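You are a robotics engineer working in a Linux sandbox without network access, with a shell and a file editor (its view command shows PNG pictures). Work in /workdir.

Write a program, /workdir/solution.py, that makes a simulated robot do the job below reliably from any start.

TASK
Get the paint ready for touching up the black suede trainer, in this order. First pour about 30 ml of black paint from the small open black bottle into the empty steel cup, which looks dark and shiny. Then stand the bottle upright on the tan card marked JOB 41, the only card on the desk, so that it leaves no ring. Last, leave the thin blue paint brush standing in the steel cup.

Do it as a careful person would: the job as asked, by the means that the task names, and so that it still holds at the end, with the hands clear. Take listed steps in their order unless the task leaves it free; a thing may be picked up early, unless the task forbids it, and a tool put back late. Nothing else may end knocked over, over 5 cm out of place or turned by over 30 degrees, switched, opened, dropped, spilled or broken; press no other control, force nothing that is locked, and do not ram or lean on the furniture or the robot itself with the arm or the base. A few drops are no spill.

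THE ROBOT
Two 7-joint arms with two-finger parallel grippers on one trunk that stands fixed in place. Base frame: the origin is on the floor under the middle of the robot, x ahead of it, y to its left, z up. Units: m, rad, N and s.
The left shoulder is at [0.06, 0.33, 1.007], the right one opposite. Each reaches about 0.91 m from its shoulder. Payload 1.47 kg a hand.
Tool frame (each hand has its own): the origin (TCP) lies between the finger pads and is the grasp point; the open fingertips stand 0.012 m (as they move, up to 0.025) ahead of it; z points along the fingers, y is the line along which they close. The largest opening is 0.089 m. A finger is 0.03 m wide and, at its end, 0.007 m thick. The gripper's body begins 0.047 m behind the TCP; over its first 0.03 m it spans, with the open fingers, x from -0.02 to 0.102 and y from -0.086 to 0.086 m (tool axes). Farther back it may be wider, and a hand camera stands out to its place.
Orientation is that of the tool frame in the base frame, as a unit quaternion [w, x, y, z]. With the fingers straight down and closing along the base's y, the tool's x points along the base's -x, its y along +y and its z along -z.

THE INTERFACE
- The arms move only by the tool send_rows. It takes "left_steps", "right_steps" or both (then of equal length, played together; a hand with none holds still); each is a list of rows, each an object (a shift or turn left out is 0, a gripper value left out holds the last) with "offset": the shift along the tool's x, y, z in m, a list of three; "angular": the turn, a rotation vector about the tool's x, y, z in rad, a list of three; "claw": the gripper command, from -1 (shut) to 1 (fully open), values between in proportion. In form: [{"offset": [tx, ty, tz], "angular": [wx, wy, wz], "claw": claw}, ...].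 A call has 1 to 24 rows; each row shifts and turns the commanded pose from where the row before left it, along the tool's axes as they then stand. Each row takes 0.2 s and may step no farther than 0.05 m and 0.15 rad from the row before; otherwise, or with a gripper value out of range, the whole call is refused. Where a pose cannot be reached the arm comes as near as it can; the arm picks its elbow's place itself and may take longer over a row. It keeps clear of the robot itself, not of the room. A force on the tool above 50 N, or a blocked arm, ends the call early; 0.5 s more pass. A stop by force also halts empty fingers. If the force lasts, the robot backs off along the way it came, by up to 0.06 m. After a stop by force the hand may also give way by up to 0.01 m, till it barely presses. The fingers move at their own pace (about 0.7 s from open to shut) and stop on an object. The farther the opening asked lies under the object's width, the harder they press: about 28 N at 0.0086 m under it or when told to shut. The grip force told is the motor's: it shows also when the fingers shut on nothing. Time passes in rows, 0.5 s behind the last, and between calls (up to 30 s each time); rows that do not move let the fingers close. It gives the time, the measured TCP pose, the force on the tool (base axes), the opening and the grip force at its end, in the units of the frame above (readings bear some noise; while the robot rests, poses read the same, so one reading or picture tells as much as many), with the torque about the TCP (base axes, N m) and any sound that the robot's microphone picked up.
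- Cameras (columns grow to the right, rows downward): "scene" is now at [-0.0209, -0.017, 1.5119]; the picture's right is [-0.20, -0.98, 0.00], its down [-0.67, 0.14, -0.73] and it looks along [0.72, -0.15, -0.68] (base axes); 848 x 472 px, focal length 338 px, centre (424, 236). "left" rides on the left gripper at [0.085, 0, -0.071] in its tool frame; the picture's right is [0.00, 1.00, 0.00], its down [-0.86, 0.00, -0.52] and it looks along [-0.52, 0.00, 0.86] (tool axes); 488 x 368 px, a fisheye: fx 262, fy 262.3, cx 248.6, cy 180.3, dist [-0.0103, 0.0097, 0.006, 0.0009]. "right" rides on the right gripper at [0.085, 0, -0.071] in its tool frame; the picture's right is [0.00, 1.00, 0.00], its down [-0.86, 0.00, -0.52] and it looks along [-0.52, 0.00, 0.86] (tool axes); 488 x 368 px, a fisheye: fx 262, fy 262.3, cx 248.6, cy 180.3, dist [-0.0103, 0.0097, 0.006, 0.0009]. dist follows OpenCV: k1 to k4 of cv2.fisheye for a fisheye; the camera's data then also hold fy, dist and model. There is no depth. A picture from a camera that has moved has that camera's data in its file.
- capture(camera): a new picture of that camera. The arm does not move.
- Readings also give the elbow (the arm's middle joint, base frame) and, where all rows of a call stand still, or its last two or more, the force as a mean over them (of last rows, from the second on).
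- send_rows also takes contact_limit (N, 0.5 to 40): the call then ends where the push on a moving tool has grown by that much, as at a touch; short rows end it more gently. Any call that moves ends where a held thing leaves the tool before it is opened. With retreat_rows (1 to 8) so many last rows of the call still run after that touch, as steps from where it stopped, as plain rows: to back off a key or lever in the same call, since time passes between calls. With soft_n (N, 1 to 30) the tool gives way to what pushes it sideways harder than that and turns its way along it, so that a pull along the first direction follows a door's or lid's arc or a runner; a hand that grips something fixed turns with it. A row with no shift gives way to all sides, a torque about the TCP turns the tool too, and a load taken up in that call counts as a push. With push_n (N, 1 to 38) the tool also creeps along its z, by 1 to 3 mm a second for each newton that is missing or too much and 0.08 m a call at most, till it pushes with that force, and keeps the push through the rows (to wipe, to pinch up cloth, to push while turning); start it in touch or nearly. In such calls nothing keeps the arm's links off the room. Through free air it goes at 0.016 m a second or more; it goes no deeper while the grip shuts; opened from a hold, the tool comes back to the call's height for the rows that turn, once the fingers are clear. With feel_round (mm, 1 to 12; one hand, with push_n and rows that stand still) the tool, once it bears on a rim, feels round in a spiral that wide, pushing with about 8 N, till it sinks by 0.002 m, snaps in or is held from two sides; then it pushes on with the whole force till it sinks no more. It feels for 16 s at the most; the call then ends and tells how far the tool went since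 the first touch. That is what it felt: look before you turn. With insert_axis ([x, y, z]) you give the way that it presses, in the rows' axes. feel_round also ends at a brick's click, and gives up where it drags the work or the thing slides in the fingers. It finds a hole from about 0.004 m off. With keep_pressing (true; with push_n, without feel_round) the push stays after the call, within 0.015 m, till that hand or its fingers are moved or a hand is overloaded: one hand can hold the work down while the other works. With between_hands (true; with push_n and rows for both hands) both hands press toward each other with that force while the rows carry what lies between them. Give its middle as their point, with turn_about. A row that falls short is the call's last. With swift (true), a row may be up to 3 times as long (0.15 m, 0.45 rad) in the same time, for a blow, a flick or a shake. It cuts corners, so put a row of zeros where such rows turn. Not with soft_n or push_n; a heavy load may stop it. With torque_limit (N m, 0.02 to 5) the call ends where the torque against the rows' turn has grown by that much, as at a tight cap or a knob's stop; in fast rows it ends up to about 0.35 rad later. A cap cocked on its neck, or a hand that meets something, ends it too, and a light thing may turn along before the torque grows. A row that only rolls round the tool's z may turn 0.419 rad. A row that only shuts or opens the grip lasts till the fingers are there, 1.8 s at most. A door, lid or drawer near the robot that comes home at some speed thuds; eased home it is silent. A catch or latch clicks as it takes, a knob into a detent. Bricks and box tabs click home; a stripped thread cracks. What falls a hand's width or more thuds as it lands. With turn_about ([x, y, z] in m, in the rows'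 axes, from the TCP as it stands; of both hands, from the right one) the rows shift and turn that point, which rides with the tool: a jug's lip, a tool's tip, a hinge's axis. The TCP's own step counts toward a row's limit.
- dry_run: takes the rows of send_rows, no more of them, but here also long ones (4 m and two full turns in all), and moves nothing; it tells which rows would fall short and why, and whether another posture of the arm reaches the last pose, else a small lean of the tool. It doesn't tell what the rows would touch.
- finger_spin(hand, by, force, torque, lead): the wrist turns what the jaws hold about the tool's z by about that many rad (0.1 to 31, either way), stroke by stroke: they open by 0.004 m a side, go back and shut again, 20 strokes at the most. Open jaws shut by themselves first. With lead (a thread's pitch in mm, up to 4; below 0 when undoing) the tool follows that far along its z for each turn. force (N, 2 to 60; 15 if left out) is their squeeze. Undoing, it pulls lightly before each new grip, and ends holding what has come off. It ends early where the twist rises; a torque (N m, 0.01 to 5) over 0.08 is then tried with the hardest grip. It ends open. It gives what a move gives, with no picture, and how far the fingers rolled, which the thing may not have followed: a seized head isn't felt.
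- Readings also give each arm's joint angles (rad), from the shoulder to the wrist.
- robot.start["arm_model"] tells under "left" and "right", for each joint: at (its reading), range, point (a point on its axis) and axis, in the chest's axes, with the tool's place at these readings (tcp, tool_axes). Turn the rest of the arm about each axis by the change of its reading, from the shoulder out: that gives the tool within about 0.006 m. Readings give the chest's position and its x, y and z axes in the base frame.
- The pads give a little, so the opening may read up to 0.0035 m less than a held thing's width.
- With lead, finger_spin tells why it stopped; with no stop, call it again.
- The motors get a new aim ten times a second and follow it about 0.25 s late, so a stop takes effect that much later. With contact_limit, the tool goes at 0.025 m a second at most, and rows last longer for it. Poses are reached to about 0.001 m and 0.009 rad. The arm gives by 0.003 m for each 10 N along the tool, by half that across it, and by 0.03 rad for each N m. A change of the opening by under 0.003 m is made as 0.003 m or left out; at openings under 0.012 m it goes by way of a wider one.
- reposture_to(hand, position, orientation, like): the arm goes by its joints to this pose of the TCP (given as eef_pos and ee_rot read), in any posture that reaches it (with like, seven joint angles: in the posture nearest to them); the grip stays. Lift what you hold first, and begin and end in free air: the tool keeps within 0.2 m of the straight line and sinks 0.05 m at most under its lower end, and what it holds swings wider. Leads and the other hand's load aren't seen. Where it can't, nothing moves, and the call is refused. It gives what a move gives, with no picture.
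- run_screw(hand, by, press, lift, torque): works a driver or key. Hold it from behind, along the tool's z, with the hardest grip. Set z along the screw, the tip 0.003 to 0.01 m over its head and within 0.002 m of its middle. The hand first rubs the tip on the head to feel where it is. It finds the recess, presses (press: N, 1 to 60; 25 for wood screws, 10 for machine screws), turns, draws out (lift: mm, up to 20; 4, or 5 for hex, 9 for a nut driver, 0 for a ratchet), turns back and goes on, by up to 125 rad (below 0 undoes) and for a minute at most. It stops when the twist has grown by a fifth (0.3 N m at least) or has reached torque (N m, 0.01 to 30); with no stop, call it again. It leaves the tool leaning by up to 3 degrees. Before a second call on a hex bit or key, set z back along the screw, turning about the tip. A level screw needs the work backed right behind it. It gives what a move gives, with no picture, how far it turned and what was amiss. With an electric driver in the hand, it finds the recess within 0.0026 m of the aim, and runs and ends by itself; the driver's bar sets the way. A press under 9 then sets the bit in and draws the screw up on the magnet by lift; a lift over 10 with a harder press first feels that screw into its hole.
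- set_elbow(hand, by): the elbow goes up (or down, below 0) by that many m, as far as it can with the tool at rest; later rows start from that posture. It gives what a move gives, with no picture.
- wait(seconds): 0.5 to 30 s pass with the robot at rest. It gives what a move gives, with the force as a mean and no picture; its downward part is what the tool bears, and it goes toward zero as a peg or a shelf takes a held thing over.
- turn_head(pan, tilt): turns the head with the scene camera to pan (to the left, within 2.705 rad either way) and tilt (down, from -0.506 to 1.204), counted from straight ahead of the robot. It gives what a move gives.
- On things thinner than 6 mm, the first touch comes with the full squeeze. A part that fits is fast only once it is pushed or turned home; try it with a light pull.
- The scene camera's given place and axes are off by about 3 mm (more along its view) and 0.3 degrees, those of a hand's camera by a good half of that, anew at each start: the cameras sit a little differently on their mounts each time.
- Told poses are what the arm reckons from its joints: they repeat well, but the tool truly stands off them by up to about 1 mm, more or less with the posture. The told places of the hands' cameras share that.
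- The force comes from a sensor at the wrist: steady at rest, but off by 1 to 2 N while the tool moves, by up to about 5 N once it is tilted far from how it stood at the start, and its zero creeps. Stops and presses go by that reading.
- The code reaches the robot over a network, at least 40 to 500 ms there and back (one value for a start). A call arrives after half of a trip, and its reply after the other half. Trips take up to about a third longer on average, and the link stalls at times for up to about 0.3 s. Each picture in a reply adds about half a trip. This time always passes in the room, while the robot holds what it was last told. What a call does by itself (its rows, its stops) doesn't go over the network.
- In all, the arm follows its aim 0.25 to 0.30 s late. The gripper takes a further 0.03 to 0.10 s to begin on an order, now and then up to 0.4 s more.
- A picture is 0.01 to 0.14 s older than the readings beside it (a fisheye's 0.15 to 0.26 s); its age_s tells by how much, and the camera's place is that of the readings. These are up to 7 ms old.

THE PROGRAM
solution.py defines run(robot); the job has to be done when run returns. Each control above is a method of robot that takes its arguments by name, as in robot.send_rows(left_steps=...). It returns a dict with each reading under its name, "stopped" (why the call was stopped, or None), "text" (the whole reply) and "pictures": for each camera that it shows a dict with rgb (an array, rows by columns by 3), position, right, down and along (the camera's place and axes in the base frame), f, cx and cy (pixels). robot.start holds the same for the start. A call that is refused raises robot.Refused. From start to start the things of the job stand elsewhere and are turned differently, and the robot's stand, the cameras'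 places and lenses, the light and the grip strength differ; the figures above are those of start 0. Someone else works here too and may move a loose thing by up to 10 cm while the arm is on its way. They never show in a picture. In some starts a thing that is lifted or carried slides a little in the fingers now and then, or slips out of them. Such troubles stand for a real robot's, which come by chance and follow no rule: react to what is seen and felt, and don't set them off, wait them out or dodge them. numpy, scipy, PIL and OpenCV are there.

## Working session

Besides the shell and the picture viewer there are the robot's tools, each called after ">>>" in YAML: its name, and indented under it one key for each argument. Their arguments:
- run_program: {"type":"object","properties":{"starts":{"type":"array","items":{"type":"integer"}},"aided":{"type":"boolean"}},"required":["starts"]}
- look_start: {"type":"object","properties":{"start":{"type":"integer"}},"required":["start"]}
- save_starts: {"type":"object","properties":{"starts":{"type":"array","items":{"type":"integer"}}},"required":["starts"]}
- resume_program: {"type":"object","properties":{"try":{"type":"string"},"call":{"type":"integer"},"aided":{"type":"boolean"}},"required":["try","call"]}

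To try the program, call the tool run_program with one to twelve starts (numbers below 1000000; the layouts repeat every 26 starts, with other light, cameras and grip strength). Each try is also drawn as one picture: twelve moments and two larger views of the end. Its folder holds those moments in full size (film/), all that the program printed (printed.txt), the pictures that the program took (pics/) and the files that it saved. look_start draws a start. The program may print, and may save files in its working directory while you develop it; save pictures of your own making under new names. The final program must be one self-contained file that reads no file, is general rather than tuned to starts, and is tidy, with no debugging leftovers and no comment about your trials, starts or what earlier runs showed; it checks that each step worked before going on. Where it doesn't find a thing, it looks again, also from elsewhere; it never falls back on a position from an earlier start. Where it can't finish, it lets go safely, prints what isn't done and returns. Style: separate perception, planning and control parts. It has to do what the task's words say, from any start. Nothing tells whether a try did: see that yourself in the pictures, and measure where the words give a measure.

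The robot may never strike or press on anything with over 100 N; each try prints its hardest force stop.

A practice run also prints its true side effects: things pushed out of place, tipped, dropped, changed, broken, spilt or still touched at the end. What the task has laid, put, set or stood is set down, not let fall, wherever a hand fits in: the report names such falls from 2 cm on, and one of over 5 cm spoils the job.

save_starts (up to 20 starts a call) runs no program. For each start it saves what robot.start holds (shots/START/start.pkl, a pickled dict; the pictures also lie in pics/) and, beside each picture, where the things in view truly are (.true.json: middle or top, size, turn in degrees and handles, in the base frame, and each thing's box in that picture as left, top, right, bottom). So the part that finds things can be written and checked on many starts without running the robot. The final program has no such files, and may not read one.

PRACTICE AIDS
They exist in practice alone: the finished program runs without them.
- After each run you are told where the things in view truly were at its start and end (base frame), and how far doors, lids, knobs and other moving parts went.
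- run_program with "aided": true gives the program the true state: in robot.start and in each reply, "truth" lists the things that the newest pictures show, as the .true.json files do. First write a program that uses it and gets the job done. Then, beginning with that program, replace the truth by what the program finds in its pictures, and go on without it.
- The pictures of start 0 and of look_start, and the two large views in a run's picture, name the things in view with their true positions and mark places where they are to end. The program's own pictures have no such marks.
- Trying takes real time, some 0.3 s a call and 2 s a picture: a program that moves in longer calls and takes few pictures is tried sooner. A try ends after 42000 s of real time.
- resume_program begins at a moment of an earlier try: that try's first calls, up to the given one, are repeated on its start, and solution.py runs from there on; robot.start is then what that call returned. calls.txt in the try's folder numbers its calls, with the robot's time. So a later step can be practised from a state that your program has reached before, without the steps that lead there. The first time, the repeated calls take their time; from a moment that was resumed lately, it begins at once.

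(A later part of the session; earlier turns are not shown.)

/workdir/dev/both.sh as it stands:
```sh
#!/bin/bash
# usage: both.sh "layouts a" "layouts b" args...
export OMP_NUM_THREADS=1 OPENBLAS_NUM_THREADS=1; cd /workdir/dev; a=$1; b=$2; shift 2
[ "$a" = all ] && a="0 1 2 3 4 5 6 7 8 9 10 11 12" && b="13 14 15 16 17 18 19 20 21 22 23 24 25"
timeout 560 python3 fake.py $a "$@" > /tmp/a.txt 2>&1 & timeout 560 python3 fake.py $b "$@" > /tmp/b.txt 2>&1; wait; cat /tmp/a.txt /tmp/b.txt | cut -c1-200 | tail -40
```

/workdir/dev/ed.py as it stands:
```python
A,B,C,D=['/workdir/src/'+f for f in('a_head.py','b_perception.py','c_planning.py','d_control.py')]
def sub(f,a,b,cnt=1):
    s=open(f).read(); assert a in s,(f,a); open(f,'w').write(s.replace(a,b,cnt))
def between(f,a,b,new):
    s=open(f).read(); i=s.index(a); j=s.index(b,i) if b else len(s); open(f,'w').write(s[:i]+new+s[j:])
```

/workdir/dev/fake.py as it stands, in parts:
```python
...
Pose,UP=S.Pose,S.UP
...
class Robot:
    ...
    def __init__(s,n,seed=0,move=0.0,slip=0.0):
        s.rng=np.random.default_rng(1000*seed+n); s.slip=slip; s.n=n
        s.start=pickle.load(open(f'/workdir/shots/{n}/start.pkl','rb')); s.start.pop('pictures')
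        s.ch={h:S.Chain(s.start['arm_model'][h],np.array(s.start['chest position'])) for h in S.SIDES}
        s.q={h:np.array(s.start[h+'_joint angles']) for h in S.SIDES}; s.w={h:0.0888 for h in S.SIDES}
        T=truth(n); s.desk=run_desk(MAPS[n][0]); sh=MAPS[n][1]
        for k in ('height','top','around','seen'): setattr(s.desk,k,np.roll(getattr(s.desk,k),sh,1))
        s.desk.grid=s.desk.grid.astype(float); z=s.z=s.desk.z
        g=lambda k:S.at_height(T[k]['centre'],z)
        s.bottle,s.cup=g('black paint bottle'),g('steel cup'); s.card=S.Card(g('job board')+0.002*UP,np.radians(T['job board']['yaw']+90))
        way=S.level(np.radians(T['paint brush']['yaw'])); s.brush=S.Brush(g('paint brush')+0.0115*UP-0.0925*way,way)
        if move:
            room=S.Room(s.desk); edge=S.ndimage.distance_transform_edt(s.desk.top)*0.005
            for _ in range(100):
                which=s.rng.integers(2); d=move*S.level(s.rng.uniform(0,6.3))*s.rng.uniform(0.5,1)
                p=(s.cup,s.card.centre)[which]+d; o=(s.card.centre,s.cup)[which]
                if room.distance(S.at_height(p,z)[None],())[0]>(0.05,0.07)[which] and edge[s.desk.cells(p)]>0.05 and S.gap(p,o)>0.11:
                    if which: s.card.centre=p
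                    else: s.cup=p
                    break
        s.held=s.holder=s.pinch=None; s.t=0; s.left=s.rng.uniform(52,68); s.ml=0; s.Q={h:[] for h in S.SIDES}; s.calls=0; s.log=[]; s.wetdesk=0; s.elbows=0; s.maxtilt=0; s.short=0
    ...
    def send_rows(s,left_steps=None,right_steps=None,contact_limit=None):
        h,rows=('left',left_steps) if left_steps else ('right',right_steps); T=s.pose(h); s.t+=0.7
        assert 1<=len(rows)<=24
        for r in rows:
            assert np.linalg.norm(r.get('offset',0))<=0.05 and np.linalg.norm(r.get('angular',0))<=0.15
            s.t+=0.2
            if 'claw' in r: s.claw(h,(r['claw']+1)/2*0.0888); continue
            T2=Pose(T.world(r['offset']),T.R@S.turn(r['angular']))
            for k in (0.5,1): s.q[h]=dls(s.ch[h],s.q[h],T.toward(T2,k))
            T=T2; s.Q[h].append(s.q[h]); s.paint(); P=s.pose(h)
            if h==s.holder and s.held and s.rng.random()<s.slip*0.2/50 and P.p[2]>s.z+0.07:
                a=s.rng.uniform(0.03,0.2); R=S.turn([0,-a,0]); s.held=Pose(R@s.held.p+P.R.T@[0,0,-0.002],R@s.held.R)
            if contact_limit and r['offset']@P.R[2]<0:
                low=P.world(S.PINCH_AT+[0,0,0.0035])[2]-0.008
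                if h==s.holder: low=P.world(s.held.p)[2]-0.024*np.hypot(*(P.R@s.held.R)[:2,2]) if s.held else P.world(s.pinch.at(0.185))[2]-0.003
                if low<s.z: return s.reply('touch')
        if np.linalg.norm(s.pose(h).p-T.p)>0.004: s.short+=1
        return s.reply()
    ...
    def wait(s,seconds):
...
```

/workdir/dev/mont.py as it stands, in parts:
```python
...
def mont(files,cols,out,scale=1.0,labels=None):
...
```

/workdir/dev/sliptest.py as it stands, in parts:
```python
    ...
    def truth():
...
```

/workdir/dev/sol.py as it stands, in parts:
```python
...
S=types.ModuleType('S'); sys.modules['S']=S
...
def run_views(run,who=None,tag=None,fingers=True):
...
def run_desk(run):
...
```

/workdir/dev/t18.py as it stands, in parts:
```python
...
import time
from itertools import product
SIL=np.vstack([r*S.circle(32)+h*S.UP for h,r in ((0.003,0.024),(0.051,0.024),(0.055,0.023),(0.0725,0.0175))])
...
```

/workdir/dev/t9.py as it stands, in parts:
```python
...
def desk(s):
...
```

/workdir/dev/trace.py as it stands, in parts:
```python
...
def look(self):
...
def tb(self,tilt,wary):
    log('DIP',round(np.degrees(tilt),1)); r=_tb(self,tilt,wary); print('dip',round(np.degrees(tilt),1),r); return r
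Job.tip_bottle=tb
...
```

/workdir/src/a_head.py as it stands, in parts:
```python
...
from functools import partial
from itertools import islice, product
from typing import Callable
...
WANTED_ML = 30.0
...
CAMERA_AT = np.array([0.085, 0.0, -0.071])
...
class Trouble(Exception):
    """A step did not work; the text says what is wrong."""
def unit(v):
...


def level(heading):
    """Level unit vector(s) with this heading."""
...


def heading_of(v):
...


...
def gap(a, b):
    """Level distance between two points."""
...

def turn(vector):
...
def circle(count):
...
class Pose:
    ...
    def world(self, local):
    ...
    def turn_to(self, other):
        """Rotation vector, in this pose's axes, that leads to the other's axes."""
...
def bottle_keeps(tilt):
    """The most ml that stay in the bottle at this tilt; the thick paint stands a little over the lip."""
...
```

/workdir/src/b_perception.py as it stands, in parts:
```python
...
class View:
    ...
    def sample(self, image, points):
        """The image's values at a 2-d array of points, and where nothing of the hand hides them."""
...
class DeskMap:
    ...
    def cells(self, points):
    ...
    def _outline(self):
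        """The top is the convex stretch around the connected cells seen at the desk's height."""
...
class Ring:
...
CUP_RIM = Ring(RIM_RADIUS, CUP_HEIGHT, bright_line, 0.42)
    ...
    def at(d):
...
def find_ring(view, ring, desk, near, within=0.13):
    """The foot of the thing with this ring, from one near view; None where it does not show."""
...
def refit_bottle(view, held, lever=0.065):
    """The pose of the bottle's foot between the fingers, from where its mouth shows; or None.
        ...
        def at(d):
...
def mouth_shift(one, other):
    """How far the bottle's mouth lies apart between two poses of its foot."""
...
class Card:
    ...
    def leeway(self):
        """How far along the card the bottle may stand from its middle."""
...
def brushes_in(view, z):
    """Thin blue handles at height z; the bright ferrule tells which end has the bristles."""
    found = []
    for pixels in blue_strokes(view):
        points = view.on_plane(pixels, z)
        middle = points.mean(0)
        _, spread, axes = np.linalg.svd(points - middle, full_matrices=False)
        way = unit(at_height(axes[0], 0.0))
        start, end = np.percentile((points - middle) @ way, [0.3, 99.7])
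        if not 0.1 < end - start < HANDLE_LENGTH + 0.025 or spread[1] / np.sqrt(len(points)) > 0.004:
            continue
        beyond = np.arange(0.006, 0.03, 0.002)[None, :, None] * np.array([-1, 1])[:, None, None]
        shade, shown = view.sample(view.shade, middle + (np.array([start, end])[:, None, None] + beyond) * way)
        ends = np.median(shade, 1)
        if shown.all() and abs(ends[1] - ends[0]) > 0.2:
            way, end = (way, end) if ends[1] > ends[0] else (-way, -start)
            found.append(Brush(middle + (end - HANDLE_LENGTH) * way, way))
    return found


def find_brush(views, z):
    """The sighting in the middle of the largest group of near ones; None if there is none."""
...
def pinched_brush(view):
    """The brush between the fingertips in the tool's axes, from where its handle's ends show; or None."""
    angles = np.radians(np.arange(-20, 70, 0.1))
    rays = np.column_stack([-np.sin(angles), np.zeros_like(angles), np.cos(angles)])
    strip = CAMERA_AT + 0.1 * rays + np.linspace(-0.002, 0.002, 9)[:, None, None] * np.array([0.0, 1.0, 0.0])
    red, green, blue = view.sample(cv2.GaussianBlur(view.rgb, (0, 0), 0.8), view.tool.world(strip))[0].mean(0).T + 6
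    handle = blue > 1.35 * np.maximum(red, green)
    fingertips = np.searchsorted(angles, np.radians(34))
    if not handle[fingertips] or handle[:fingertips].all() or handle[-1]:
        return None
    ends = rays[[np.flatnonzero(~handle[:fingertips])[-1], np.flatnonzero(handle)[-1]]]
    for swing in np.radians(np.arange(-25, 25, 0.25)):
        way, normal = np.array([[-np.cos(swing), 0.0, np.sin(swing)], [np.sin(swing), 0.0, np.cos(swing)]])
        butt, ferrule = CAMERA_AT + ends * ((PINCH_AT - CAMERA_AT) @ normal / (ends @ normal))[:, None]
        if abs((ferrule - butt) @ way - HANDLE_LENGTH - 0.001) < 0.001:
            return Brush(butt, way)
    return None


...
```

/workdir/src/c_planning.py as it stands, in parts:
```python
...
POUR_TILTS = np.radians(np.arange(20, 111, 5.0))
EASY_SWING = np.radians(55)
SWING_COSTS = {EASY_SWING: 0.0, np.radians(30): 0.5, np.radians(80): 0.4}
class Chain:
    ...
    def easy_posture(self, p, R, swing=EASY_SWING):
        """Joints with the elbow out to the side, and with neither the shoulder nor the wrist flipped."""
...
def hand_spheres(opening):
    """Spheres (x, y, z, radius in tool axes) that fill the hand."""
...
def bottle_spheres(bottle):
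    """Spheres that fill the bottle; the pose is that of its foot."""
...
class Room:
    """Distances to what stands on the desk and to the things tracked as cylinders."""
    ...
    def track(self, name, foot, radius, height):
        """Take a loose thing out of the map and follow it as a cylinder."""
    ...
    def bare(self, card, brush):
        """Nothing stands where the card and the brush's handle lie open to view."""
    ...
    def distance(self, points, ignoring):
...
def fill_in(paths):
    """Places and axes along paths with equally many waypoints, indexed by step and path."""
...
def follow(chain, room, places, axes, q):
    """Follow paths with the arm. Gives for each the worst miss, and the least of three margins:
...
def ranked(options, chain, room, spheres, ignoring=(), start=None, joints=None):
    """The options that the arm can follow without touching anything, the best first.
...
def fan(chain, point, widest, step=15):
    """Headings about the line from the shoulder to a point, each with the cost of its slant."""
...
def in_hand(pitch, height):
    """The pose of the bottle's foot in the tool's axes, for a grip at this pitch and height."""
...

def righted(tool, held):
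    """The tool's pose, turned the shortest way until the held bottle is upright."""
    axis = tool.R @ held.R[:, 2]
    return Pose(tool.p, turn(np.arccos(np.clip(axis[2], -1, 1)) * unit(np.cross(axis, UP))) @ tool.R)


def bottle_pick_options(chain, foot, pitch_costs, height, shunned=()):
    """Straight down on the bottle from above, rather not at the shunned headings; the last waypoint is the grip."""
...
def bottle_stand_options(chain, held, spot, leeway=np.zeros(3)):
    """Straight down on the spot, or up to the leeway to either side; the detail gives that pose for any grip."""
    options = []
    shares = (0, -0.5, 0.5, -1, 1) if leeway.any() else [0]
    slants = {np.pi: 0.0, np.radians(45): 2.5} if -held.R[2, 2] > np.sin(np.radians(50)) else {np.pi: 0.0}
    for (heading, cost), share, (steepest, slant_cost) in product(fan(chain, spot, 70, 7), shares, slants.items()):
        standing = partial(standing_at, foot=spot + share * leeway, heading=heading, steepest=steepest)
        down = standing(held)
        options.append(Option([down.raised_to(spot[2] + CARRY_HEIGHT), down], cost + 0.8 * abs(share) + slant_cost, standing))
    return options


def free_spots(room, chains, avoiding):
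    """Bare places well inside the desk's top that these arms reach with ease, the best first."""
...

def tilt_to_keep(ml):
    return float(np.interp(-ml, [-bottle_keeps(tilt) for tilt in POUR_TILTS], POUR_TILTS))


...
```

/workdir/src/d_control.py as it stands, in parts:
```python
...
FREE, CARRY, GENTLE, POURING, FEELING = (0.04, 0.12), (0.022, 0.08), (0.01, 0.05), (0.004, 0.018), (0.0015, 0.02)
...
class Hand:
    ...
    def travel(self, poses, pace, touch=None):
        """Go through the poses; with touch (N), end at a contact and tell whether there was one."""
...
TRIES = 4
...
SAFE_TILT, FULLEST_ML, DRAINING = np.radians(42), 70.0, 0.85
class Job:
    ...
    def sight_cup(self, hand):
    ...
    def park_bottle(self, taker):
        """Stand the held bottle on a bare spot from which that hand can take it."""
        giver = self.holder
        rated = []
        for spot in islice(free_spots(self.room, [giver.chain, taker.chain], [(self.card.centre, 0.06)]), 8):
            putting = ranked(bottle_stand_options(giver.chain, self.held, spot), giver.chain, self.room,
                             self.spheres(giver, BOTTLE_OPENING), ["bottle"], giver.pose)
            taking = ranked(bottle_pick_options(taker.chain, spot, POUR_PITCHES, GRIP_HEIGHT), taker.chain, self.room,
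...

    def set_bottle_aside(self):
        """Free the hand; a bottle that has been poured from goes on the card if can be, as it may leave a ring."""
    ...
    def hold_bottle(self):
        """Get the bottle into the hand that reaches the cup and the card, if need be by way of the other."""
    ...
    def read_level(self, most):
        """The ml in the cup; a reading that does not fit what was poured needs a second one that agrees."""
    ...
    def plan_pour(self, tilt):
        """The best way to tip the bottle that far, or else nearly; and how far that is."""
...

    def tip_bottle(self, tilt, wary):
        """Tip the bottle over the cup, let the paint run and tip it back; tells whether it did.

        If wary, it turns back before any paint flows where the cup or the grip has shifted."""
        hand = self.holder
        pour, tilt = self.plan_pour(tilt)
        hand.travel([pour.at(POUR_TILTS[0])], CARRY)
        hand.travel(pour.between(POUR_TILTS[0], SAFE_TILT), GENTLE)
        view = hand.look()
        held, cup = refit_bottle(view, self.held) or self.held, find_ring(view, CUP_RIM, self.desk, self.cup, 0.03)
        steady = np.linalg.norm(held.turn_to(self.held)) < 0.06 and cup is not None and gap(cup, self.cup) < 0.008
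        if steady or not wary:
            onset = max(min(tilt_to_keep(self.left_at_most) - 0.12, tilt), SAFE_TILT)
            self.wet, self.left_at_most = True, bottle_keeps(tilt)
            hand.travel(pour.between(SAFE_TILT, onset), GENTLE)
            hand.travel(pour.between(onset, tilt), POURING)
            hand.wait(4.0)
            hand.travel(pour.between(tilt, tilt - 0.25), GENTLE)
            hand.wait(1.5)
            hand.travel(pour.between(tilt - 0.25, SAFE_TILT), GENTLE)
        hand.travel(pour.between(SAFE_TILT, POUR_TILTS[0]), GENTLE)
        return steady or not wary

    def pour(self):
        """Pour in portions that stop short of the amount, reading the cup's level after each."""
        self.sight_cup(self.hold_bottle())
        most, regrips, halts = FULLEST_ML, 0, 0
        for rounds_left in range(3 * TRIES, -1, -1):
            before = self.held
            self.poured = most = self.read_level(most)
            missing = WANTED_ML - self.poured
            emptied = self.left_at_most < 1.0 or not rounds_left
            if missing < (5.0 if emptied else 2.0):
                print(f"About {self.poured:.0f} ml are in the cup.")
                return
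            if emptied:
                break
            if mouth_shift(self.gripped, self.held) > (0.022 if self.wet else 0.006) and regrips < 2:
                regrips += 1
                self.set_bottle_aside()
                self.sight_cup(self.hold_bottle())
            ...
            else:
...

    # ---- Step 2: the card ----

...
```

```bash
cd /workdir && cat > dev/t46.py <<'E'
from sol import *
runs=sorted({d.split('/')[-1] for p in sys.argv[1:] for d in glob.glob(f'/workdir/runs/{p}*')})
for run in runs:
    out=[]
    for v in run_views(run,who=['check_pinch'],fingers=False):
        b=S.pinched_brush(v)
        angles=np.radians(np.arange(-20,70,0.1)); rays=np.column_stack([-np.sin(angles),0*angles,np.cos(angles)])
        strip=S.CAMERA_AT+0.1*rays+np.linspace(-0.002,0.002,9)[:,None,None]*np.array([0,1.,0])
        r,g,bl=v.sample(cv2.GaussianBlur(v.rgb,(0,0),0.8),v.tool.world(strip))[0].mean(0).T+6
        ratio=bl/np.maximum(r,g)
        out.append(f"{'None' if b is None else round(float(np.degrees(np.arcsin(b.way[2]))),1)} min{ratio[300:620].min():.2f}@{300+ratio[300:620].argmin()}")
    for v in run_views(run,who=['look_around_load']):
        if v.m['width']>0.06 and v.held is None and 'paint brush' in v.truth and v.truth['paint brush']['centre'][2]<0.72 and v.m['t']>280:
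            b=S.find_brush([v],v.m['z']+0.01); t=v.truth['paint brush']
            out.append('B:None' if b is None else f"B:{S.gap(b.at(0.0925),t['centre'])*1000:.0f}mm {np.degrees(S.heading_of(b.way)):.0f}")
    if out: print(run,*out,sep=' | ')
E
timeout 300 python3 dev/t46.py 019 020 022
```

```text
019_start13 | 0.2 min1.11@300 | 0.2 min1.04@300 | B:4mm 86
019_start3 | 0.0 min1.00@302 | -0.8 min0.95@300 | B:4mm 131
019_start6 | -1.0 min0.98@302 | -3.2 min1.35@325 | B:1mm 131
019_start8 | 1.0 min0.99@327 | 0.5 min0.65@321 | B:5mm 131
020_start57 | -1.2 min1.01@313 | -1.2 min0.65@319 | B:3mm 131
020_start59 | 0.5 min0.97@318 | 0.8 min0.70@311 | B:4mm 131
020_start62 | -1.2 min0.98@300 | -1.7 min0.98@300 | B:1mm 131
020_start66 | 0.8 min1.01@300 | 0.8 min0.67@315 | B:4mm 131
020_start68 | -0.5 min0.99@300 | -1.2 min0.63@325 | B:3mm 131
020_start71 | 0.5 min0.99@320 | 0.2 min0.64@322 | B:2mm 131
020_start73 | -0.8 min0.98@300 | -0.5 min0.64@305 | B:1mm 131
022_start61 | -2.0 min0.98@300 | -2.0 min0.60@300 | B:None | B:2mm 131
022_start66 | 1.0 min1.02@307 | 0.8 min0.65@309 | B:5mm 131
022_start68 | -0.5 min0.99@318 | -0.8 min1.19@300 | B:None | B:3mm 131
022_start73 | -1.2 min0.99@300 | -2.2 min0.67@300 | -1.0 min0.61@308 | B:None | B:1mm 131
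022_start76 | -1.5 min1.02@300 | -3.0 min1.70@300 | -1.0 min0.88@315 | B:None | B:1mm 131
022_start77 | 0.2 min0.98@309 | -0.2 min0.74@329 | B:None | B:2mm 131
```

```bash
cd /workdir && cat > dev/t47.py <<'E'
from sol import *
v=run_views('022_start68',who=['check_pinch'],fingers=False)[1]
angles=np.radians(np.arange(-20,70,0.1)); rays=np.column_stack([-np.sin(angles),0*angles,np.cos(angles)])
for dy in (-0.001,0,0.001):
    strip=S.CAMERA_AT+0.1*rays+(dy+np.linspace(-0.002,0.002,9))[:,None,None]*np.array([0,1.,0])
    r,g,bl=v.sample(cv2.GaussianBlur(v.rgb,(0,0),0.8),v.tool.world(strip))[0].mean(0).T+6
    print(np.round(bl/np.maximum(r,g),1)[280:900:15])
print(v.tool.p, v.tool.R)
E
timeout 300 python3 dev/t47.py; grep -B3 "pinched_brush None" runs/022_start68/log.txt | cut -c1-120
```

```text
[0.6 0.7 1.7 1.7 1.  1.  1.  1.2 1.2 1.3 1.3 1.2 1.2 1.3 1.3 1.3 1.3 1.3 1.3 1.2 1.4 1.4 1.3 1.3 1.1 1.1 1.1 1.1 1.2 1.3 1.6 1.8 1.9 1.8 1.9 1.6 1.  1.  1.  1.  1.  1. ]
[0.6 0.8 1.7 1.6 1.3 1.5 1.5 1.5 1.6 1.6 1.6 1.6 1.6 1.6 1.6 1.7 1.6 1.7 1.7 1.7 1.7 1.8 1.6 1.5 1.3 1.2 1.2 1.2 1.4 1.6 2.  2.1 2.3 2.3 2.2 1.8 1.  1.  1.  1.  1.  1. ]
[0.6 1.  1.8 1.4 1.6 1.8 1.8 1.8 2.  1.9 1.9 1.9 2.  2.1 2.  2.1 2.1 2.1 2.2 2.2 2.1 2.1 2.  1.9 1.7 1.4 1.3 1.4 1.7 1.9 2.2 2.2 2.3 2.1 2.  1.8 1.  1.  1.  1.  1.  1. ]
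[ 0.6817 -0.4204  0.9398] [[ 0.1556 -0.7975  0.5829]
 [-0.206  -0.6033 -0.7704]
 [ 0.9661 -0.0002 -0.2582]]
347.3 r send_rows p[ 0.6824 -0.4194  0.9772] w0.0060 F[1.1, 0.9, -1.8] q[-0.91  0.72  1.26  2.05 -2.12  1.54  2.14] 
348.9 r send_rows p[ 0.6825 -0.4201  0.9402] w0.0060 F[1.7, 0.7, -1.8] q[-0.85  0.79  1.19  2.05 -2.17  1.57  2.19] 
  VIEW 43 right check_pinch  black paint bottle[0.884, -0.183, 0.739]t0 steel cup[0.679, -0.411, 0.746]t0 paint brush[0.
   pinched_brush None
```

```bash
cd /workdir/dev && cat > e7.py <<'E'
from ed import *
sub(B,'''        ends = np.median(shade, 1)
        if shown.all() and abs(ends[1] - ends[0]) > 0.2:''','''        ends = np.sum(shade * shown, 1) / np.maximum(shown.sum(1), 1)
        if shown[:, 0].all() and abs(ends[1] - ends[0]) > 0.2:''')
sub(B,'''    strip = CAMERA_AT + 0.1 * rays + np.linspace(-0.002, 0.002, 9)[:, None, None] * np.array([0.0, 1.0, 0.0])
    red, green, blue = view.sample(cv2.GaussianBlur(view.rgb, (0, 0), 0.8), view.tool.world(strip))[0].mean(0).T + 6
    handle = blue > 1.35 * np.maximum(red, green)
''','''    strip = CAMERA_AT + 0.1 * rays + np.linspace(-0.004, 0.004, 17)[:, None, None] * np.array([0.0, 1.0, 0.0])
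    colours = view.sample(cv2.GaussianBlur(view.rgb, (0, 0), 0.8), view.tool.world(strip))[0]
    lanes = ndimage.uniform_filter1d(colours, 9, axis=0)[4:-4] + 6
    handle = max(lanes[..., 2] / lanes[..., :2].max(2), key=np.sum) > 1.35
''')
E
python3 e7.py; cd ..; timeout 300 python3 dev/t46.py 019 020 022 | sed -E 's/ min[0-9.@]+//g'
```

```text
019_start13 | 0.0 | 0.0 | B:4mm 86
019_start3 | 0.0 | -0.8 | B:4mm 131
019_start6 | -1.5 | -3.0 | B:1mm 131
019_start8 | 1.0 | 0.5 | B:5mm 131
020_start57 | -1.2 | -1.2 | B:3mm 131
020_start59 | 0.5 | 1.0 | B:4mm 131
020_start62 | -1.2 | -1.5 | B:1mm 131
020_start66 | 0.8 | 0.5 | B:4mm 131
020_start68 | -0.5 | -1.2 | B:3mm 131
020_start71 | 0.5 | 0.2 | B:2mm 131
020_start73 | -0.8 | -0.5 | B:1mm 131
022_start61 | -2.0 | -2.0 | B:2mm 131 | B:2mm 131
022_start66 | 0.8 | 0.5 | B:5mm 131
022_start68 | -0.8 | -0.8 | B:2mm 131 | B:3mm 131
022_start73 | -1.0 | -2.2 | -1.0 | B:None | B:1mm 131
022_start76 | -1.5 | -3.2 | -1.0 | B:1mm 131 | B:1mm 131
022_start77 | 0.2 | -0.2 | B:None | B:2mm 131
```

```bash
cd /workdir/dev && cat > e7.py <<'E'
from ed import *
sub(B,'''        ends = np.sum(shade * shown, 1) / np.maximum(shown.sum(1), 1)
''','''        ends = np.ma.median(np.ma.array(shade, mask=~shown), 1)
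''')
sub('/workdir/dev/fake.py','R=S.turn([0,-a,0])','R=S.turn([0,a,0])')
E
python3 e7.py; cd ..; cat > dev/t48.py <<'E'
from sol import *
runs=sorted({d.split('/')[-1] for p in sys.argv[1:] for d in glob.glob(f'/workdir/runs/{p}*')})
for run in runs:
    vs=run_views(run,who=['survey'])[:18]; z=run_desk(run).z
    t=[v.truth['paint brush'] for v in vs if 'paint brush' in v.truth][0]
    f=[b for v in vs for b in S.brushes_in(v,z+0.01)]
    good=sum(b.way@S.level(np.radians(t['yaw']))>0.95 and S.gap(b.at(0.0925),t['centre'])<0.015 for b in f)
    b=S.find_brush(vs,z+0.01)
    print(run[-2:],f"{good}/{len(f)} {S.gap(b.at(0.0925),t['centre'])*1000:.0f}mm",end=' | ')
E
timeout 500 python3 dev/t48.py 019 020 022; echo; timeout 300 python3 dev/t46.py 022 | sed -E 's/ min[0-9.@]+//g'
```

```text
13 12/12 2mm | t3 9/9 6mm | t6 9/9 3mm | t8 11/11 5mm | 57 11/11 6mm | 59 11/11 5mm | 61 12/12 3mm | 62 12/12 4mm | 64 11/11 5mm | 66 12/12 5mm | 68 10/10 1mm | 70 8/8 1mm | 71 12/12 3mm | 73 11/11 4mm | 76 11/11 2mm | 77 11/11 3mm | 61 12/12 2mm | 64 12/12 2mm | 66 12/12 5mm | 68 9/9 7mm | 70 10/10 2mm | 73 11/11 4mm | 76 11/11 3mm | 77 11/11 3mm | 
022_start61 | -2.0 | -2.0 | B:2mm 131 | B:2mm 131
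022_start66 | 0.8 | 0.5 | B:5mm 131
022_start68 | -0.8 | -0.8 | B:2mm 131 | B:3mm 131
022_start73 | -1.0 | -2.2 | -1.0 | B:None | B:1mm 131
022_start76 | -1.5 | -3.2 | -1.0 | B:1mm 131 | B:1mm 131
022_start77 | 0.2 | -0.2 | B:None | B:2mm 131
```

```bash
cd /workdir && dev/both.sh all all -l 1.0 -m 0.1 -s 1 | cut -c1-36,118-200
```

```text
 0 Done.     ml 33 t 308 cpu 12 el12.41..1.76 worst pick_brush 2.0
 1 Done.     ml 46 t 324 cpu 13 el11.33..1.75 worst rest -0.9
 2 Done.     ml 32 t 301 cpu 14 el10.73..1.75 worst pick_brush 2.1
 3 Done.     ml 31 t 298 cpu 12 el 9.47..1.78 worst pick_brush 1.6
 4 Not done: ml 28 t 483 cpu 23 el18.53..1.75 worst stand_on_c -9.0 WETDESK 4 the right hand has no clear way
 5 Done.     ml 31 t 299 cpu 10 el10.49..1.75 worst pick_brush 1.3
 6 Done.     ml 40 t 304 cpu 11 el 9.77..1.75 worst pick_brush 2.6
 7 Done.     ml 31 t 321 cpu 11 el12.02..1.75 worst pick_brush 2.5
 8 Done.     ml 31 t 306 cpu 12 el 9.39..1.75 worst pick_brush 2.1
 9 Done.     ml 29 t 329 cpu 12 el13.60..1.75 worst pick_brush 1.9
10 Done.     ml 31 t 305 cpu 10 el 8.40..1.75 worst pick_brush 2.3
11 Done.     ml 43 t 315 cpu 11 el11.72..1.75 worst pick_brush 2.6
12 Done.     ml 30 t 340 cpu 12 el11.64..1.75 worst pick_brush 0.7
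13 Done.     ml 32 t 319 cpu 13 el 9.81..1.75 worst pick_brush 1.2
14 Done.     ml 31 t 307 cpu 12 el14.30..1.75 worst pick_brush 2.6
15 Done.     ml 33 t 299 cpu 11 el 9.53..1.75 worst pick_brush 1.3
16 Done.     ml 40 t 324 cpu 11 el14.41..1.75 worst pick_brush 2.0
17 Done.     ml 31 t 340 cpu 12 el12.82..1.75 worst pick_brush 2.2
18 Done.     ml 35 t 344 cpu 12 el13.39..1.78 worst pick_brush 1.6
19 Done.     ml 31 t 303 cpu 10 el14.12..1.75 worst pick_brush 2.6
20 Not done: ml  0 t  84 cpu 13 el 0.00..1.75 worst pick_bottl 4.4 6 there is no free spot for the b
21 Done.     ml 33 t 303 cpu 11 el13.38..1.75 worst pick_brush 1.9
22 Done.     ml 31 t 312 cpu 11 el14.41..1.75 worst pick_brush 1.5
23 Done.     ml 31 t 312 cpu 12 el15.41..1.75 worst pick_bottl 1.5
24 Done.     ml 31 t 307 cpu 11 el11.59..1.90 worst pick_brush 1.1
25 Done.     ml 37 t 373 cpu 12 el15.38..1.75 worst pick_brush 2.0
```

```bash
cd /workdir/dev && cat > e7.py <<'E'
from ed import *
sub(C,'''def tilt_to_keep(ml):''','''def tilt_of(tool, held):
    return float(np.arccos(np.clip(tool.R[2] @ held.R[:, 2], -1, 1)))


def tilt_to_keep(ml):''')
sub(C,'''    axis = tool.R @ held.R[:, 2]
    return Pose(tool.p, turn(np.arccos(np.clip(axis[2], -1, 1)) * unit(np.cross(axis, UP))) @ tool.R)
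''','''    return Pose(tool.p, turn(tilt_of(tool, held) * unit(np.cross(tool.R @ held.R[:, 2], UP))) @ tool.R)
''')
s=open(C).read()
f='''def tilt_of(tool, held):
    return float(np.arccos(np.clip(tool.R[2] @ held.R[:, 2], -1, 1)))


'''
s=s.replace(f,'').replace('def righted(',f+'def righted('); open(C,'w').write(s)
between(D,'    def tip_bottle(','    # ---- Step 2','''    def tip_bottle(self, tilt, wary):
        """Tip the bottle over the cup, let the paint run and tip it back; gives the tool's pose at the deepest tilt.

        If wary, it turns back before any paint flows where the cup or the grip has shifted, and gives None."""
        hand, deepest = self.holder, None
        pour, tilt = self.plan_pour(tilt)
        hand.travel([pour.at(POUR_TILTS[0])], CARRY)
        hand.travel(pour.between(POUR_TILTS[0], SAFE_TILT), GENTLE)
        view = hand.look()
        held, cup = refit_bottle(view, self.held) or self.held, find_ring(view, CUP_RIM, self.desk, self.cup, 0.03)
        steady = np.linalg.norm(held.turn_to(self.held)) < 0.06 and cup is not None and gap(cup, self.cup) < 0.008
        if steady or not wary:
            onset = max(min(tilt_to_keep(self.left_at_most) - 0.12, tilt), SAFE_TILT)
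            self.wet, deepest = True, pour.at(tilt)
            hand.travel(pour.between(SAFE_TILT, onset), GENTLE)
            hand.travel(pour.between(onset, tilt), POURING)
            hand.wait(4.0)
            hand.travel(pour.between(tilt, tilt - 0.25), GENTLE)
            hand.wait(1.5)
            hand.travel(pour.between(tilt - 0.25, SAFE_TILT), GENTLE)
        hand.travel(pour.between(SAFE_TILT, POUR_TILTS[0]), GENTLE)
        return deepest

    def pour(self):
        """Pour in portions that stop short of the amount, reading the cup's level after each.

        A bottle that has swung in the fingers meanwhile is taken to have kept more rather than less."""
        self.sight_cup(self.hold_bottle())
        most, deepest, regrips, halts = FULLEST_ML, None, 0, 0
        for rounds_left in range(3 * TRIES, -1, -1):
            before = self.held
            self.poured = most = self.read_level(most)
            if deepest:
                self.left_at_most, deepest = bottle_keeps(min(tilt_of(deepest, held) for held in (before, self.held))), None
            missing = WANTED_ML - self.poured
            emptied = self.left_at_most < 1.0 or not rounds_left
            if missing < (5.0 if emptied else 2.0):
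                print(f"About {self.poured:.0f} ml are in the cup.")
                return
            if emptied:
                break
            if mouth_shift(self.gripped, self.held) > (0.022 if self.wet else 0.006) and regrips < 2:
                regrips += 1
                self.set_bottle_aside()
                self.sight_cup(self.hold_bottle())
                continue
            portion = missing / DRAINING if self.wet else missing
            deepest = self.tip_bottle(tilt_to_keep(self.left_at_most - portion), wary=halts < 2)
            most, halts = (most + portion + 4.0, 0) if deepest else (most, halts + 1)
        raise Trouble(f"only {self.poured:.0f} ml are in the cup")

''')
sub('/workdir/dev/trace.py',"print('dip',round(np.degrees(tilt),1),r)","print('dip',round(np.degrees(tilt),1),r is not None)")
E
python3 e7.py; cd ..; dev/both.sh "1 6 11" "16 25 18" -l 1.0 -m 0.1 -s 1 | cut -c1-36,118-200; cd dev; timeout 200 python3 fake.py 4 -l 1.0 -m 0.1 -s 1 -v 2>&1 | cut -c1-170 | tail -22
```

```text
 1 Done.     ml 31 t 354 cpu 12 el13.35..1.75 worst rest -0.9
 6 Done.     ml 31 t 341 cpu 12 el10.78..1.75 worst pick_brush 2.6
11 Done.     ml 33 t 341 cpu 12 el11.77..1.75 worst pick_brush 2.6
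16 Done.     ml 33 t 309 cpu 11 el12.40..1.75 worst pick_brush 2.0
25 Done.     ml 31 t 373 cpu 12 el15.38..1.75 worst pick_brush 2.0
18 Done.     ml 31 t 342 cpu 12 el13.39..1.79 worst pick_brush 1.6
  plan right view_into_cup 4.25 [-1.6   0.94  1.59  2.29 -1.46  1.14  1.56] sw [0.97] [ 0.496 -0.437  0.796] head -31 pitch 49
  plan right plan_pour 3.75 [-1.91  0.91  1.7   2.65 -1.97  0.96  1.69] sw [0.92] [ 0.523 -0.453  0.828] head 149 pitch 47
  plan right view_into_cup 4.27 [-1.71  0.95  1.59  2.34 -1.46  1.02  1.26] sw [0.97] [ 0.496 -0.437  0.796] head -31 pitch 49
  plan right stand_on_card 4.89 [-1.91  0.88  1.7   2.65 -1.96  0.93  1.7 ] sw [0.88] [ 0.811 -0.189  0.901] head -12 pitch 49
  plan right stand_on_card 4.96 [-0.48  1.1   1.36  1.31 -1.71  1.15  1.15] sw [1.12] [ 0.811 -0.189  0.901] head -12 pitch 49
  plan right stand_on_card 4.96 [-0.48  1.1   1.36  1.31 -1.71  1.15  1.15] sw [1.12] [ 0.811 -0.189  0.901] head -12 pitch 49
  plan right park_bottle 4.99 [-0.49  1.18  1.28  1.38 -1.82  1.06  1.26] sw [1.1] [ 0.521 -0.367  0.738] head -12 pitch 49
  plan right park_bottle 4.99 [-1.86  0.94  1.78  2.61 -1.86  0.82  1.38] sw [0.95] [ 0.521 -0.367  0.738] head -12 pitch 49
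  plan right rest 4.95 [-1.7   0.97  1.52  2.6  -2.14  0.81  1.55] sw [0.97] [ 0.45 -0.56  1.06] head 0 pitch 55
  plan right pick_bottle 6.02 [-2.32  1.25  2.12  2.33 -1.05  1.11  0.16] sw [1.39] [ 0.522 -0.367  0.737] head -20 pitch 42
  plan right stand_on_card 4.93 [-1.8   0.96  1.79  2.66 -2.04  0.98  1.66] sw [0.96] [ 0.811 -0.189  0.901] head -12 pitch 42
  plan right stand_on_card 4.96 [-0.5   1.    1.23  1.42 -1.76  1.    1.3 ] sw [0.95] [ 0.811 -0.189  0.901] head -12 pitch 42
  plan right park_bottle 4.9 [-0.48  1.08  1.14  1.46 -1.89  0.94  1.43] sw [0.94] [ 0.522 -0.367  0.737] head -26 pitch 42
  plan right park_bottle 4.94 [-1.73  0.96  1.8   2.65 -2.    1.12  1.75] sw [0.97] [ 0.523 -0.368  0.739] head -19 pitch 50
  plan right rest 4.93 [-1.65  1.03  1.55  2.6  -2.08  0.99  1.61] sw [1.03] [ 0.45 -0.56  1.06] head 0 pitch 55
  plan right pick_bottle 6.02 [-2.32  1.25  2.12  2.33 -1.05  1.11  0.16] sw [1.39] [ 0.522 -0.367  0.737] head -20 pitch 42
  plan right stand_on_card 4.93 [-1.8   0.96  1.79  2.66 -2.04  0.98  1.66] sw [0.96] [ 0.811 -0.189  0.901] head -12 pitch 42
  plan right stand_on_card 4.96 [-0.5   1.    1.23  1.42 -1.76  1.    1.3 ] sw [0.95] [ 0.811 -0.189  0.901] head -12 pitch 42
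  plan right park_bottle 4.9 [-0.48  1.08  1.14  1.46 -1.89  0.94  1.43] sw [0.94] [ 0.522 -0.367  0.737] head -26 pitch 42
  plan right park_bottle 4.95 [-1.73  0.96  1.8   2.65 -2.    1.12  1.75] sw [0.97] [ 0.522 -0.367  0.737] head -26 pitch 42
  plan right rest 4.9 [-1.58  0.96  1.54  2.65 -2.24  1.11  1.92] sw [0.96] [ 0.45 -0.56  1.06] head 0 pitch 55
 4 Not done: ml 32 t 514 cpu 24 el16 l: q2  0.60 q6  0.44 lim 0.23 sw  0.66..1.43 r: q2  0.52 q6  0.33 lim 0.32 sw  0.53..1.75 worst stand_on_c -9.0 WETDESK 4 the right h
```

```bash
cd /workdir/dev && cat > t49.py <<'E'
from fake import *
r=Robot(4,seed=1,move=0.1,slip=1.0); print(r.card,r.cup,truth(4)['job board']['centre'])
room=S.Room(r.desk); room.bare(r.card,r.brush); ch=r.ch['right']
held=S.in_hand(np.radians(42),0.036); sph=np.vstack([S.hand_spheres(0.048),S.bottle_spheres(held)])
opts=S.bottle_stand_options(ch,held,r.card.centre,r.card.leeway())
print('dist',S.gap(ch.shoulder,r.card.centre))
places,axes=S.fill_in([o.poses for o in opts])
miss,free,bent,clear=S.follow(ch,room,places,axes,ch.easy_posture(places[0],axes[0]))
hc=np.min([(room.distance(p[:,None]+sph[:,:3]@R.swapaxes(1,2),())-sph[:,3]).min(1) for p,R in zip(places,axes)],0)
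for k in np.argsort(miss)[:12]: print(round(np.degrees(S.heading_of(opts[k].poses[1].R[:,2]))),opts[k].poses[1].p,miss[k].round(3),free[k].round(2),clear[k].round(3),hc[k].round(3))
E
timeout 100 python3 t49.py; python3 - <<'E'
import sys; sys.path.insert(0,'/workdir/dev')
from fake import truth
import numpy as np
for n in range(26):
    T=truth(n); print(n,np.round(T['job board']['centre'][:2],2),np.round(T['steel cup']['centre'][:2],2),end=' | ')
E
```

```text
Card(centre=array([ 0.9278, -0.2144,  0.7028]), heading=np.float64(3.9269908169872414)) [ 0.557  -0.474   0.7008] [0.889, -0.256, 0.701]
dist 0.8754316671746544
8 [ 0.9144 -0.2278  0.7388] 0.02 0.05 0.007 0.085
15 [ 0.9144 -0.2278  0.7388] 0.021 0.05 0.007 0.091
1 [ 0.9144 -0.2278  0.7388] 0.028 0.05 0.003 0.081
22 [ 0.9144 -0.2278  0.7388] 0.037 0.05 0.002 0.099
-6 [ 0.9144 -0.2278  0.7388] 0.045 0.05 0.001 0.08
29 [ 0.9144 -0.2278  0.7388] 0.063 0.05 -0.001 0.115
-13 [ 0.9144 -0.2278  0.7388] 0.076 0.05 -0.001 0.085
15 [ 0.9211 -0.2211  0.7388] 0.09 0.05 -0.028 0.095
8 [ 0.9211 -0.2211  0.7388] 0.092 0.05 -0.028 0.09
22 [ 0.9211 -0.2211  0.7388] 0.095 0.05 -0.028 0.102
36 [ 0.9144 -0.2278  0.7388] 0.098 0.05 -0.004 0.125
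1 [ 0.9211 -0.2211  0.7388] 0.099 0.05 -0.021 0.084
0 [ 0.83 -0.11] [ 0.73 -0.34] | 1 [ 0.69 -0.1 ] [ 0.39 -0.27] | 2 [ 0.77 -0.24] [ 0.51 -0.22] | 3 [ 0.78 -0.17] [ 0.69 -0.34] | 4 [ 0.89 -0.26] [ 0.56 -0.47] | 5 [ 0.77 -0.18] [ 0.58 -0.33] | 6 [ 0.87 -0.05] [ 0.55 -0.33] | 7 [ 0.85 -0.09] [ 0.51 -0.34] | 8 [ 0.77 -0.24] [ 0.67 -0.44] | 9 [ 0.77 -0.16] [ 0.73 -0.3 ] | 10 [ 0.8 -0.1] [ 0.72 -0.4 ] | 11 [ 0.83 -0.12] [ 0.61 -0.29] | 12 [ 0.82 -0.19] [ 0.62 -0.43] | 13 [ 0.85 -0.25] [ 0.46 -0.21] | 14 [ 0.89 -0.2 ] [ 0.54 -0.33] | 15 [ 0.88 -0.14] [ 0.66 -0.36] | 16 [ 0.88 -0.18] [ 0.68 -0.41] | 17 [ 0.78 -0.4 ] [ 0.57 -0.25] | 18 [ 0.8  -0.15] [ 0.64 -0.38] | 19 [ 0.77 -0.14] [ 0.56 -0.35] | 20 [ 0.88 -0.11] [ 0.53 -0.36] | 21 [ 0.84 -0.19] [ 0.64 -0.39] | 22 [ 0.8  -0.05] [ 0.71 -0.28] | 23 [ 0.71 -0.2 ] [ 0.27 -0.15] | 24 [ 0.84 -0.18] [ 0.5  -0.48] | 25 [ 0.89 -0.16] [ 0.69 -0.42] | 
```

```bash
cd /workdir/dev && cat > e7.py <<'E'
from ed import *
sub(C,'''    slants = {np.pi: 0.0, np.radians(45): 2.5} if -held.R[2, 2] > np.sin(np.radians(50)) else {np.pi: 0.0}
    for (heading, cost), share, (steepest, slant_cost) in product(fan(chain, spot, 70, 7), shares, slants.items()):
''','''    for (heading, cost), share, (steepest, slant_cost) in product(fan(chain, spot, 70, 7), shares, SLANT_COSTS.items()):
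''')
sub(C,'''EASY_SWING =''','''SLANT_COSTS = {np.pi: 0.0, np.radians(45): 2.5, np.radians(28): 4.0}
EASY_SWING =''')
sub(D,'''        for spot in islice(free_spots(self.room, [giver.chain, taker.chain], [(self.card.centre, 0.06)]), 8):
''','''        for tried, spot in enumerate(free_spots(self.room, [giver.chain, taker.chain], [(self.card.centre, 0.06)])):
            if tried >= (8 if rated else 24):
                break
''')
sub(A,'from itertools import islice, product','from itertools import product')
E
python3 e7.py; grep -n islice ../src/*.py; cd ..; dev/both.sh "4" "20" -l 1.0 -m 0.1 -s 1 | cut -c1-36,118-200; cd dev; cat > t49.py <<'E'
from fake import *
r=Robot(4); room=S.Room(r.desk); r.desk.height[r.desk.grid[...,1]<-0.1]=0; ch=r.ch['right']
for pitch in (37,42,47):
  held=S.in_hand(np.radians(pitch),0.036); sph=np.vstack([S.hand_spheres(0.048),S.bottle_spheres(held)]); out=[]
  for d in np.arange(0.80,0.93,0.015):
    o=S.ranked(S.bottle_stand_options(ch,held,np.array([0.06+d,-0.3,0.702])),ch,room,sph); out.append(f"{d:.3f}:{o[0].score:.1f}" if o else '-')
  print(pitch,*out)
E
timeout 100 python3 t49.py
```

```text
 4 Done.     ml 32 t 347 cpu 14 el13.40..1.83 worst stand_on_c -0.8
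20 Not done: ml  0 t 268 cpu 18 el 2.00..1.75 worst pick_bottl -9.0 4 the right hand has no clear way
37 0.800:5.0 0.815:5.0 0.830:5.0 0.845:4.3 0.860:3.0 - - - -
42 0.800:5.0 0.815:5.0 0.830:4.9 0.845:4.2 0.860:2.0 0.875:-4.0 - - -
47 0.800:5.0 0.815:5.0 0.830:4.7 0.845:4.0 0.860:0.3 0.875:-1.1 - - -
```

```bash
cd /workdir/dev && timeout 200 python3 fake.py 20 -l 1.0 -m 0.1 -s 1 -v 2>&1 | cut -c1-170 | head; cat > t49.py <<'E'
from fake import *
r=Robot(20,seed=1,move=0.1,slip=1.0); print(r.card,r.cup,r.bottle)
d=r.desk; im=cv2.applyColorMap(np.clip(d.height*1500,0,255).astype(np.uint8),cv2.COLORMAP_JET); im[~d.top]//=2
room=S.Room(d); room.track('cup',r.cup,0.027,0.092)
for k,sp in zip(range(24),S.free_spots(room,list(r.ch.values()),[(r.card.centre,0.06)])):
    i,j=d.cells(sp); im[i,j]=255
    t=S.ranked(S.bottle_pick_options(r.ch['right'],sp,S.POUR_PITCHES,S.GRIP_HEIGHT),r.ch['right'],room,S.hand_spheres(0.07),['bottle'])
    held=S.in_hand(np.radians(44),0.044); sph=np.vstack([S.hand_spheres(0.07),S.bottle_spheres(held)])
    g=S.ranked(S.bottle_stand_options(r.ch['left'],held,sp),r.ch['left'],room,sph,['bottle'])
    print(k,sp[:2].round(2),g and round(g[0].score,1),t and round(t[0].score,1),end=' | ')
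i,j=d.cells(r.cup); cv2.circle(im,(int(j),int(i)),5,(255,255,255))
cv2.imwrite('m.png',cv2.resize(im[::-1,::-1][20:180,50:290],None,fx=4,fy=4,interpolation=cv2.INTER_NEAREST))
E
timeout 200 python3 t49.py
```

```text
  plan left pick_bottle 4.37 [-2.35  1.2   2.12  2.33 -1.01  1.07  0.13] sw [1.33] [0.513 0.316 0.745] head 13 pitch 47
  plan left park_bottle 2.14 [-1.72  0.97  1.83  2.66 -1.9   0.98  1.56] sw [0.98] [ 0.567 -0.287  0.745] head -30 pitch 47
  plan left park_bottle 2.29 [ 0.36  1.15  1.09  1.19 -1.69  0.91  1.18] sw [0.95] [ 0.567 -0.287  0.745] head -30 pitch 47
  plan left rest 4.89 [ 0.38  1.25  1.02  1.18 -1.79  0.84  1.27] sw [0.94] [0.45 0.56 1.06] head 0 pitch 55
20 Not done: ml  0 t 268 cpu 16 el 2 l: q2  0.12 q6  0.26 lim 0.23 sw  0.12..1.51 r: q2  0.97 q6  1.18 lim 0.32 sw  1.00..1.75 worst pick_bottl -9.0 4 the right hand has 
Card(centre=array([ 0.8691, -0.1636,  0.7028]), heading=np.float64(3.2812189937493397)) [ 0.527  -0.364   0.7008] [0.513  0.316  0.7008]
0 [ 0.73 -0.14] [] [] | 1 [ 0.68 -0.11] [] [] | 2 [ 0.57 -0.29] 1.7 1.8 | 3 [ 0.74 -0.17] [] [] | 4 [ 0.71 -0.11] [] [] | 5 [ 0.64 -0.34] [] 1.2 | 6 [ 0.59 -0.31] [] [] | 7 [ 0.7  -0.14] [] [] | 8 [ 0.67 -0.34] [] 4.4 | 9 [ 0.75 -0.25] [] 4.4 | 10 [ 0.49 -0.47] [] 4.4 | 11 [ 0.74 -0.2 ] [] [] | 12 [ 0.64 -0.37] [] 1.4 | 13 [ 0.7  -0.32] [] 4.6 | 14 [ 0.72 -0.3 ] [] 4.6 | 15 [ 0.75 -0.12] 0.2 3.5 | 16 [ 0.67 -0.37] [] 4.4 | 17 [ 0.62 -0.31] [] 0.6 | 18 [ 0.71 -0.17] [] [] | 19 [ 0.52 -0.48] [] 4.4 | 20 [ 0.63 -0.4 ] [] 3.3 | 21 [ 0.75 -0.28] [] 4.6 | 22 [ 0.7  -0.35] [] 4.6 | 23 [ 0.6  -0.34] [] [] | 
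```

View /workdir/dev/m.png

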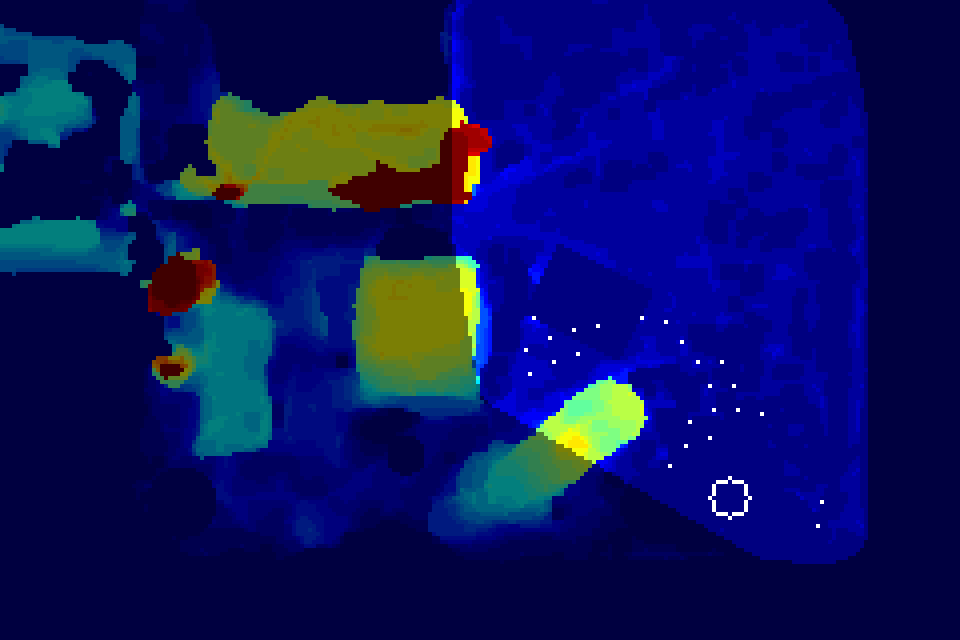

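```bash
cd /workdir/dev && cat > t50.py <<'E'
from sol import *
from mont import mont
runs=sys.argv[1:]; ims=[]
for run in runs:
    d=run_desk(run); d.grid=d.grid.astype(float); top=d._outline()
    im=np.zeros(d.seen.shape+(3,),np.uint8); im[d.seen]=(60,60,160); im[d.seen&(d.height<0.012)]=(90,160,90)
    im[S.ndimage.binary_opening(d.seen&(d.height<0.012),iterations=2)]=(120,255,120)
    im[top&~S.ndimage.binary_erosion(top)]=(255,255,255)
    ims.append(np.ascontiguousarray(im[::-1,::-1][20:230,30:290]))
mont([cv2.resize(i,None,fx=1.5,fy=1.5,interpolation=cv2.INTER_NEAREST) for i in ims],4,'m.png',1.0,runs)
E
timeout 100 python3 t50.py 020_start57 020_start59 020_start62 020_start71 022_start61 022_start64 022_start66 022_start68 022_start76 019_start13 019_start6 011_start23
```

```text
(no output)
```

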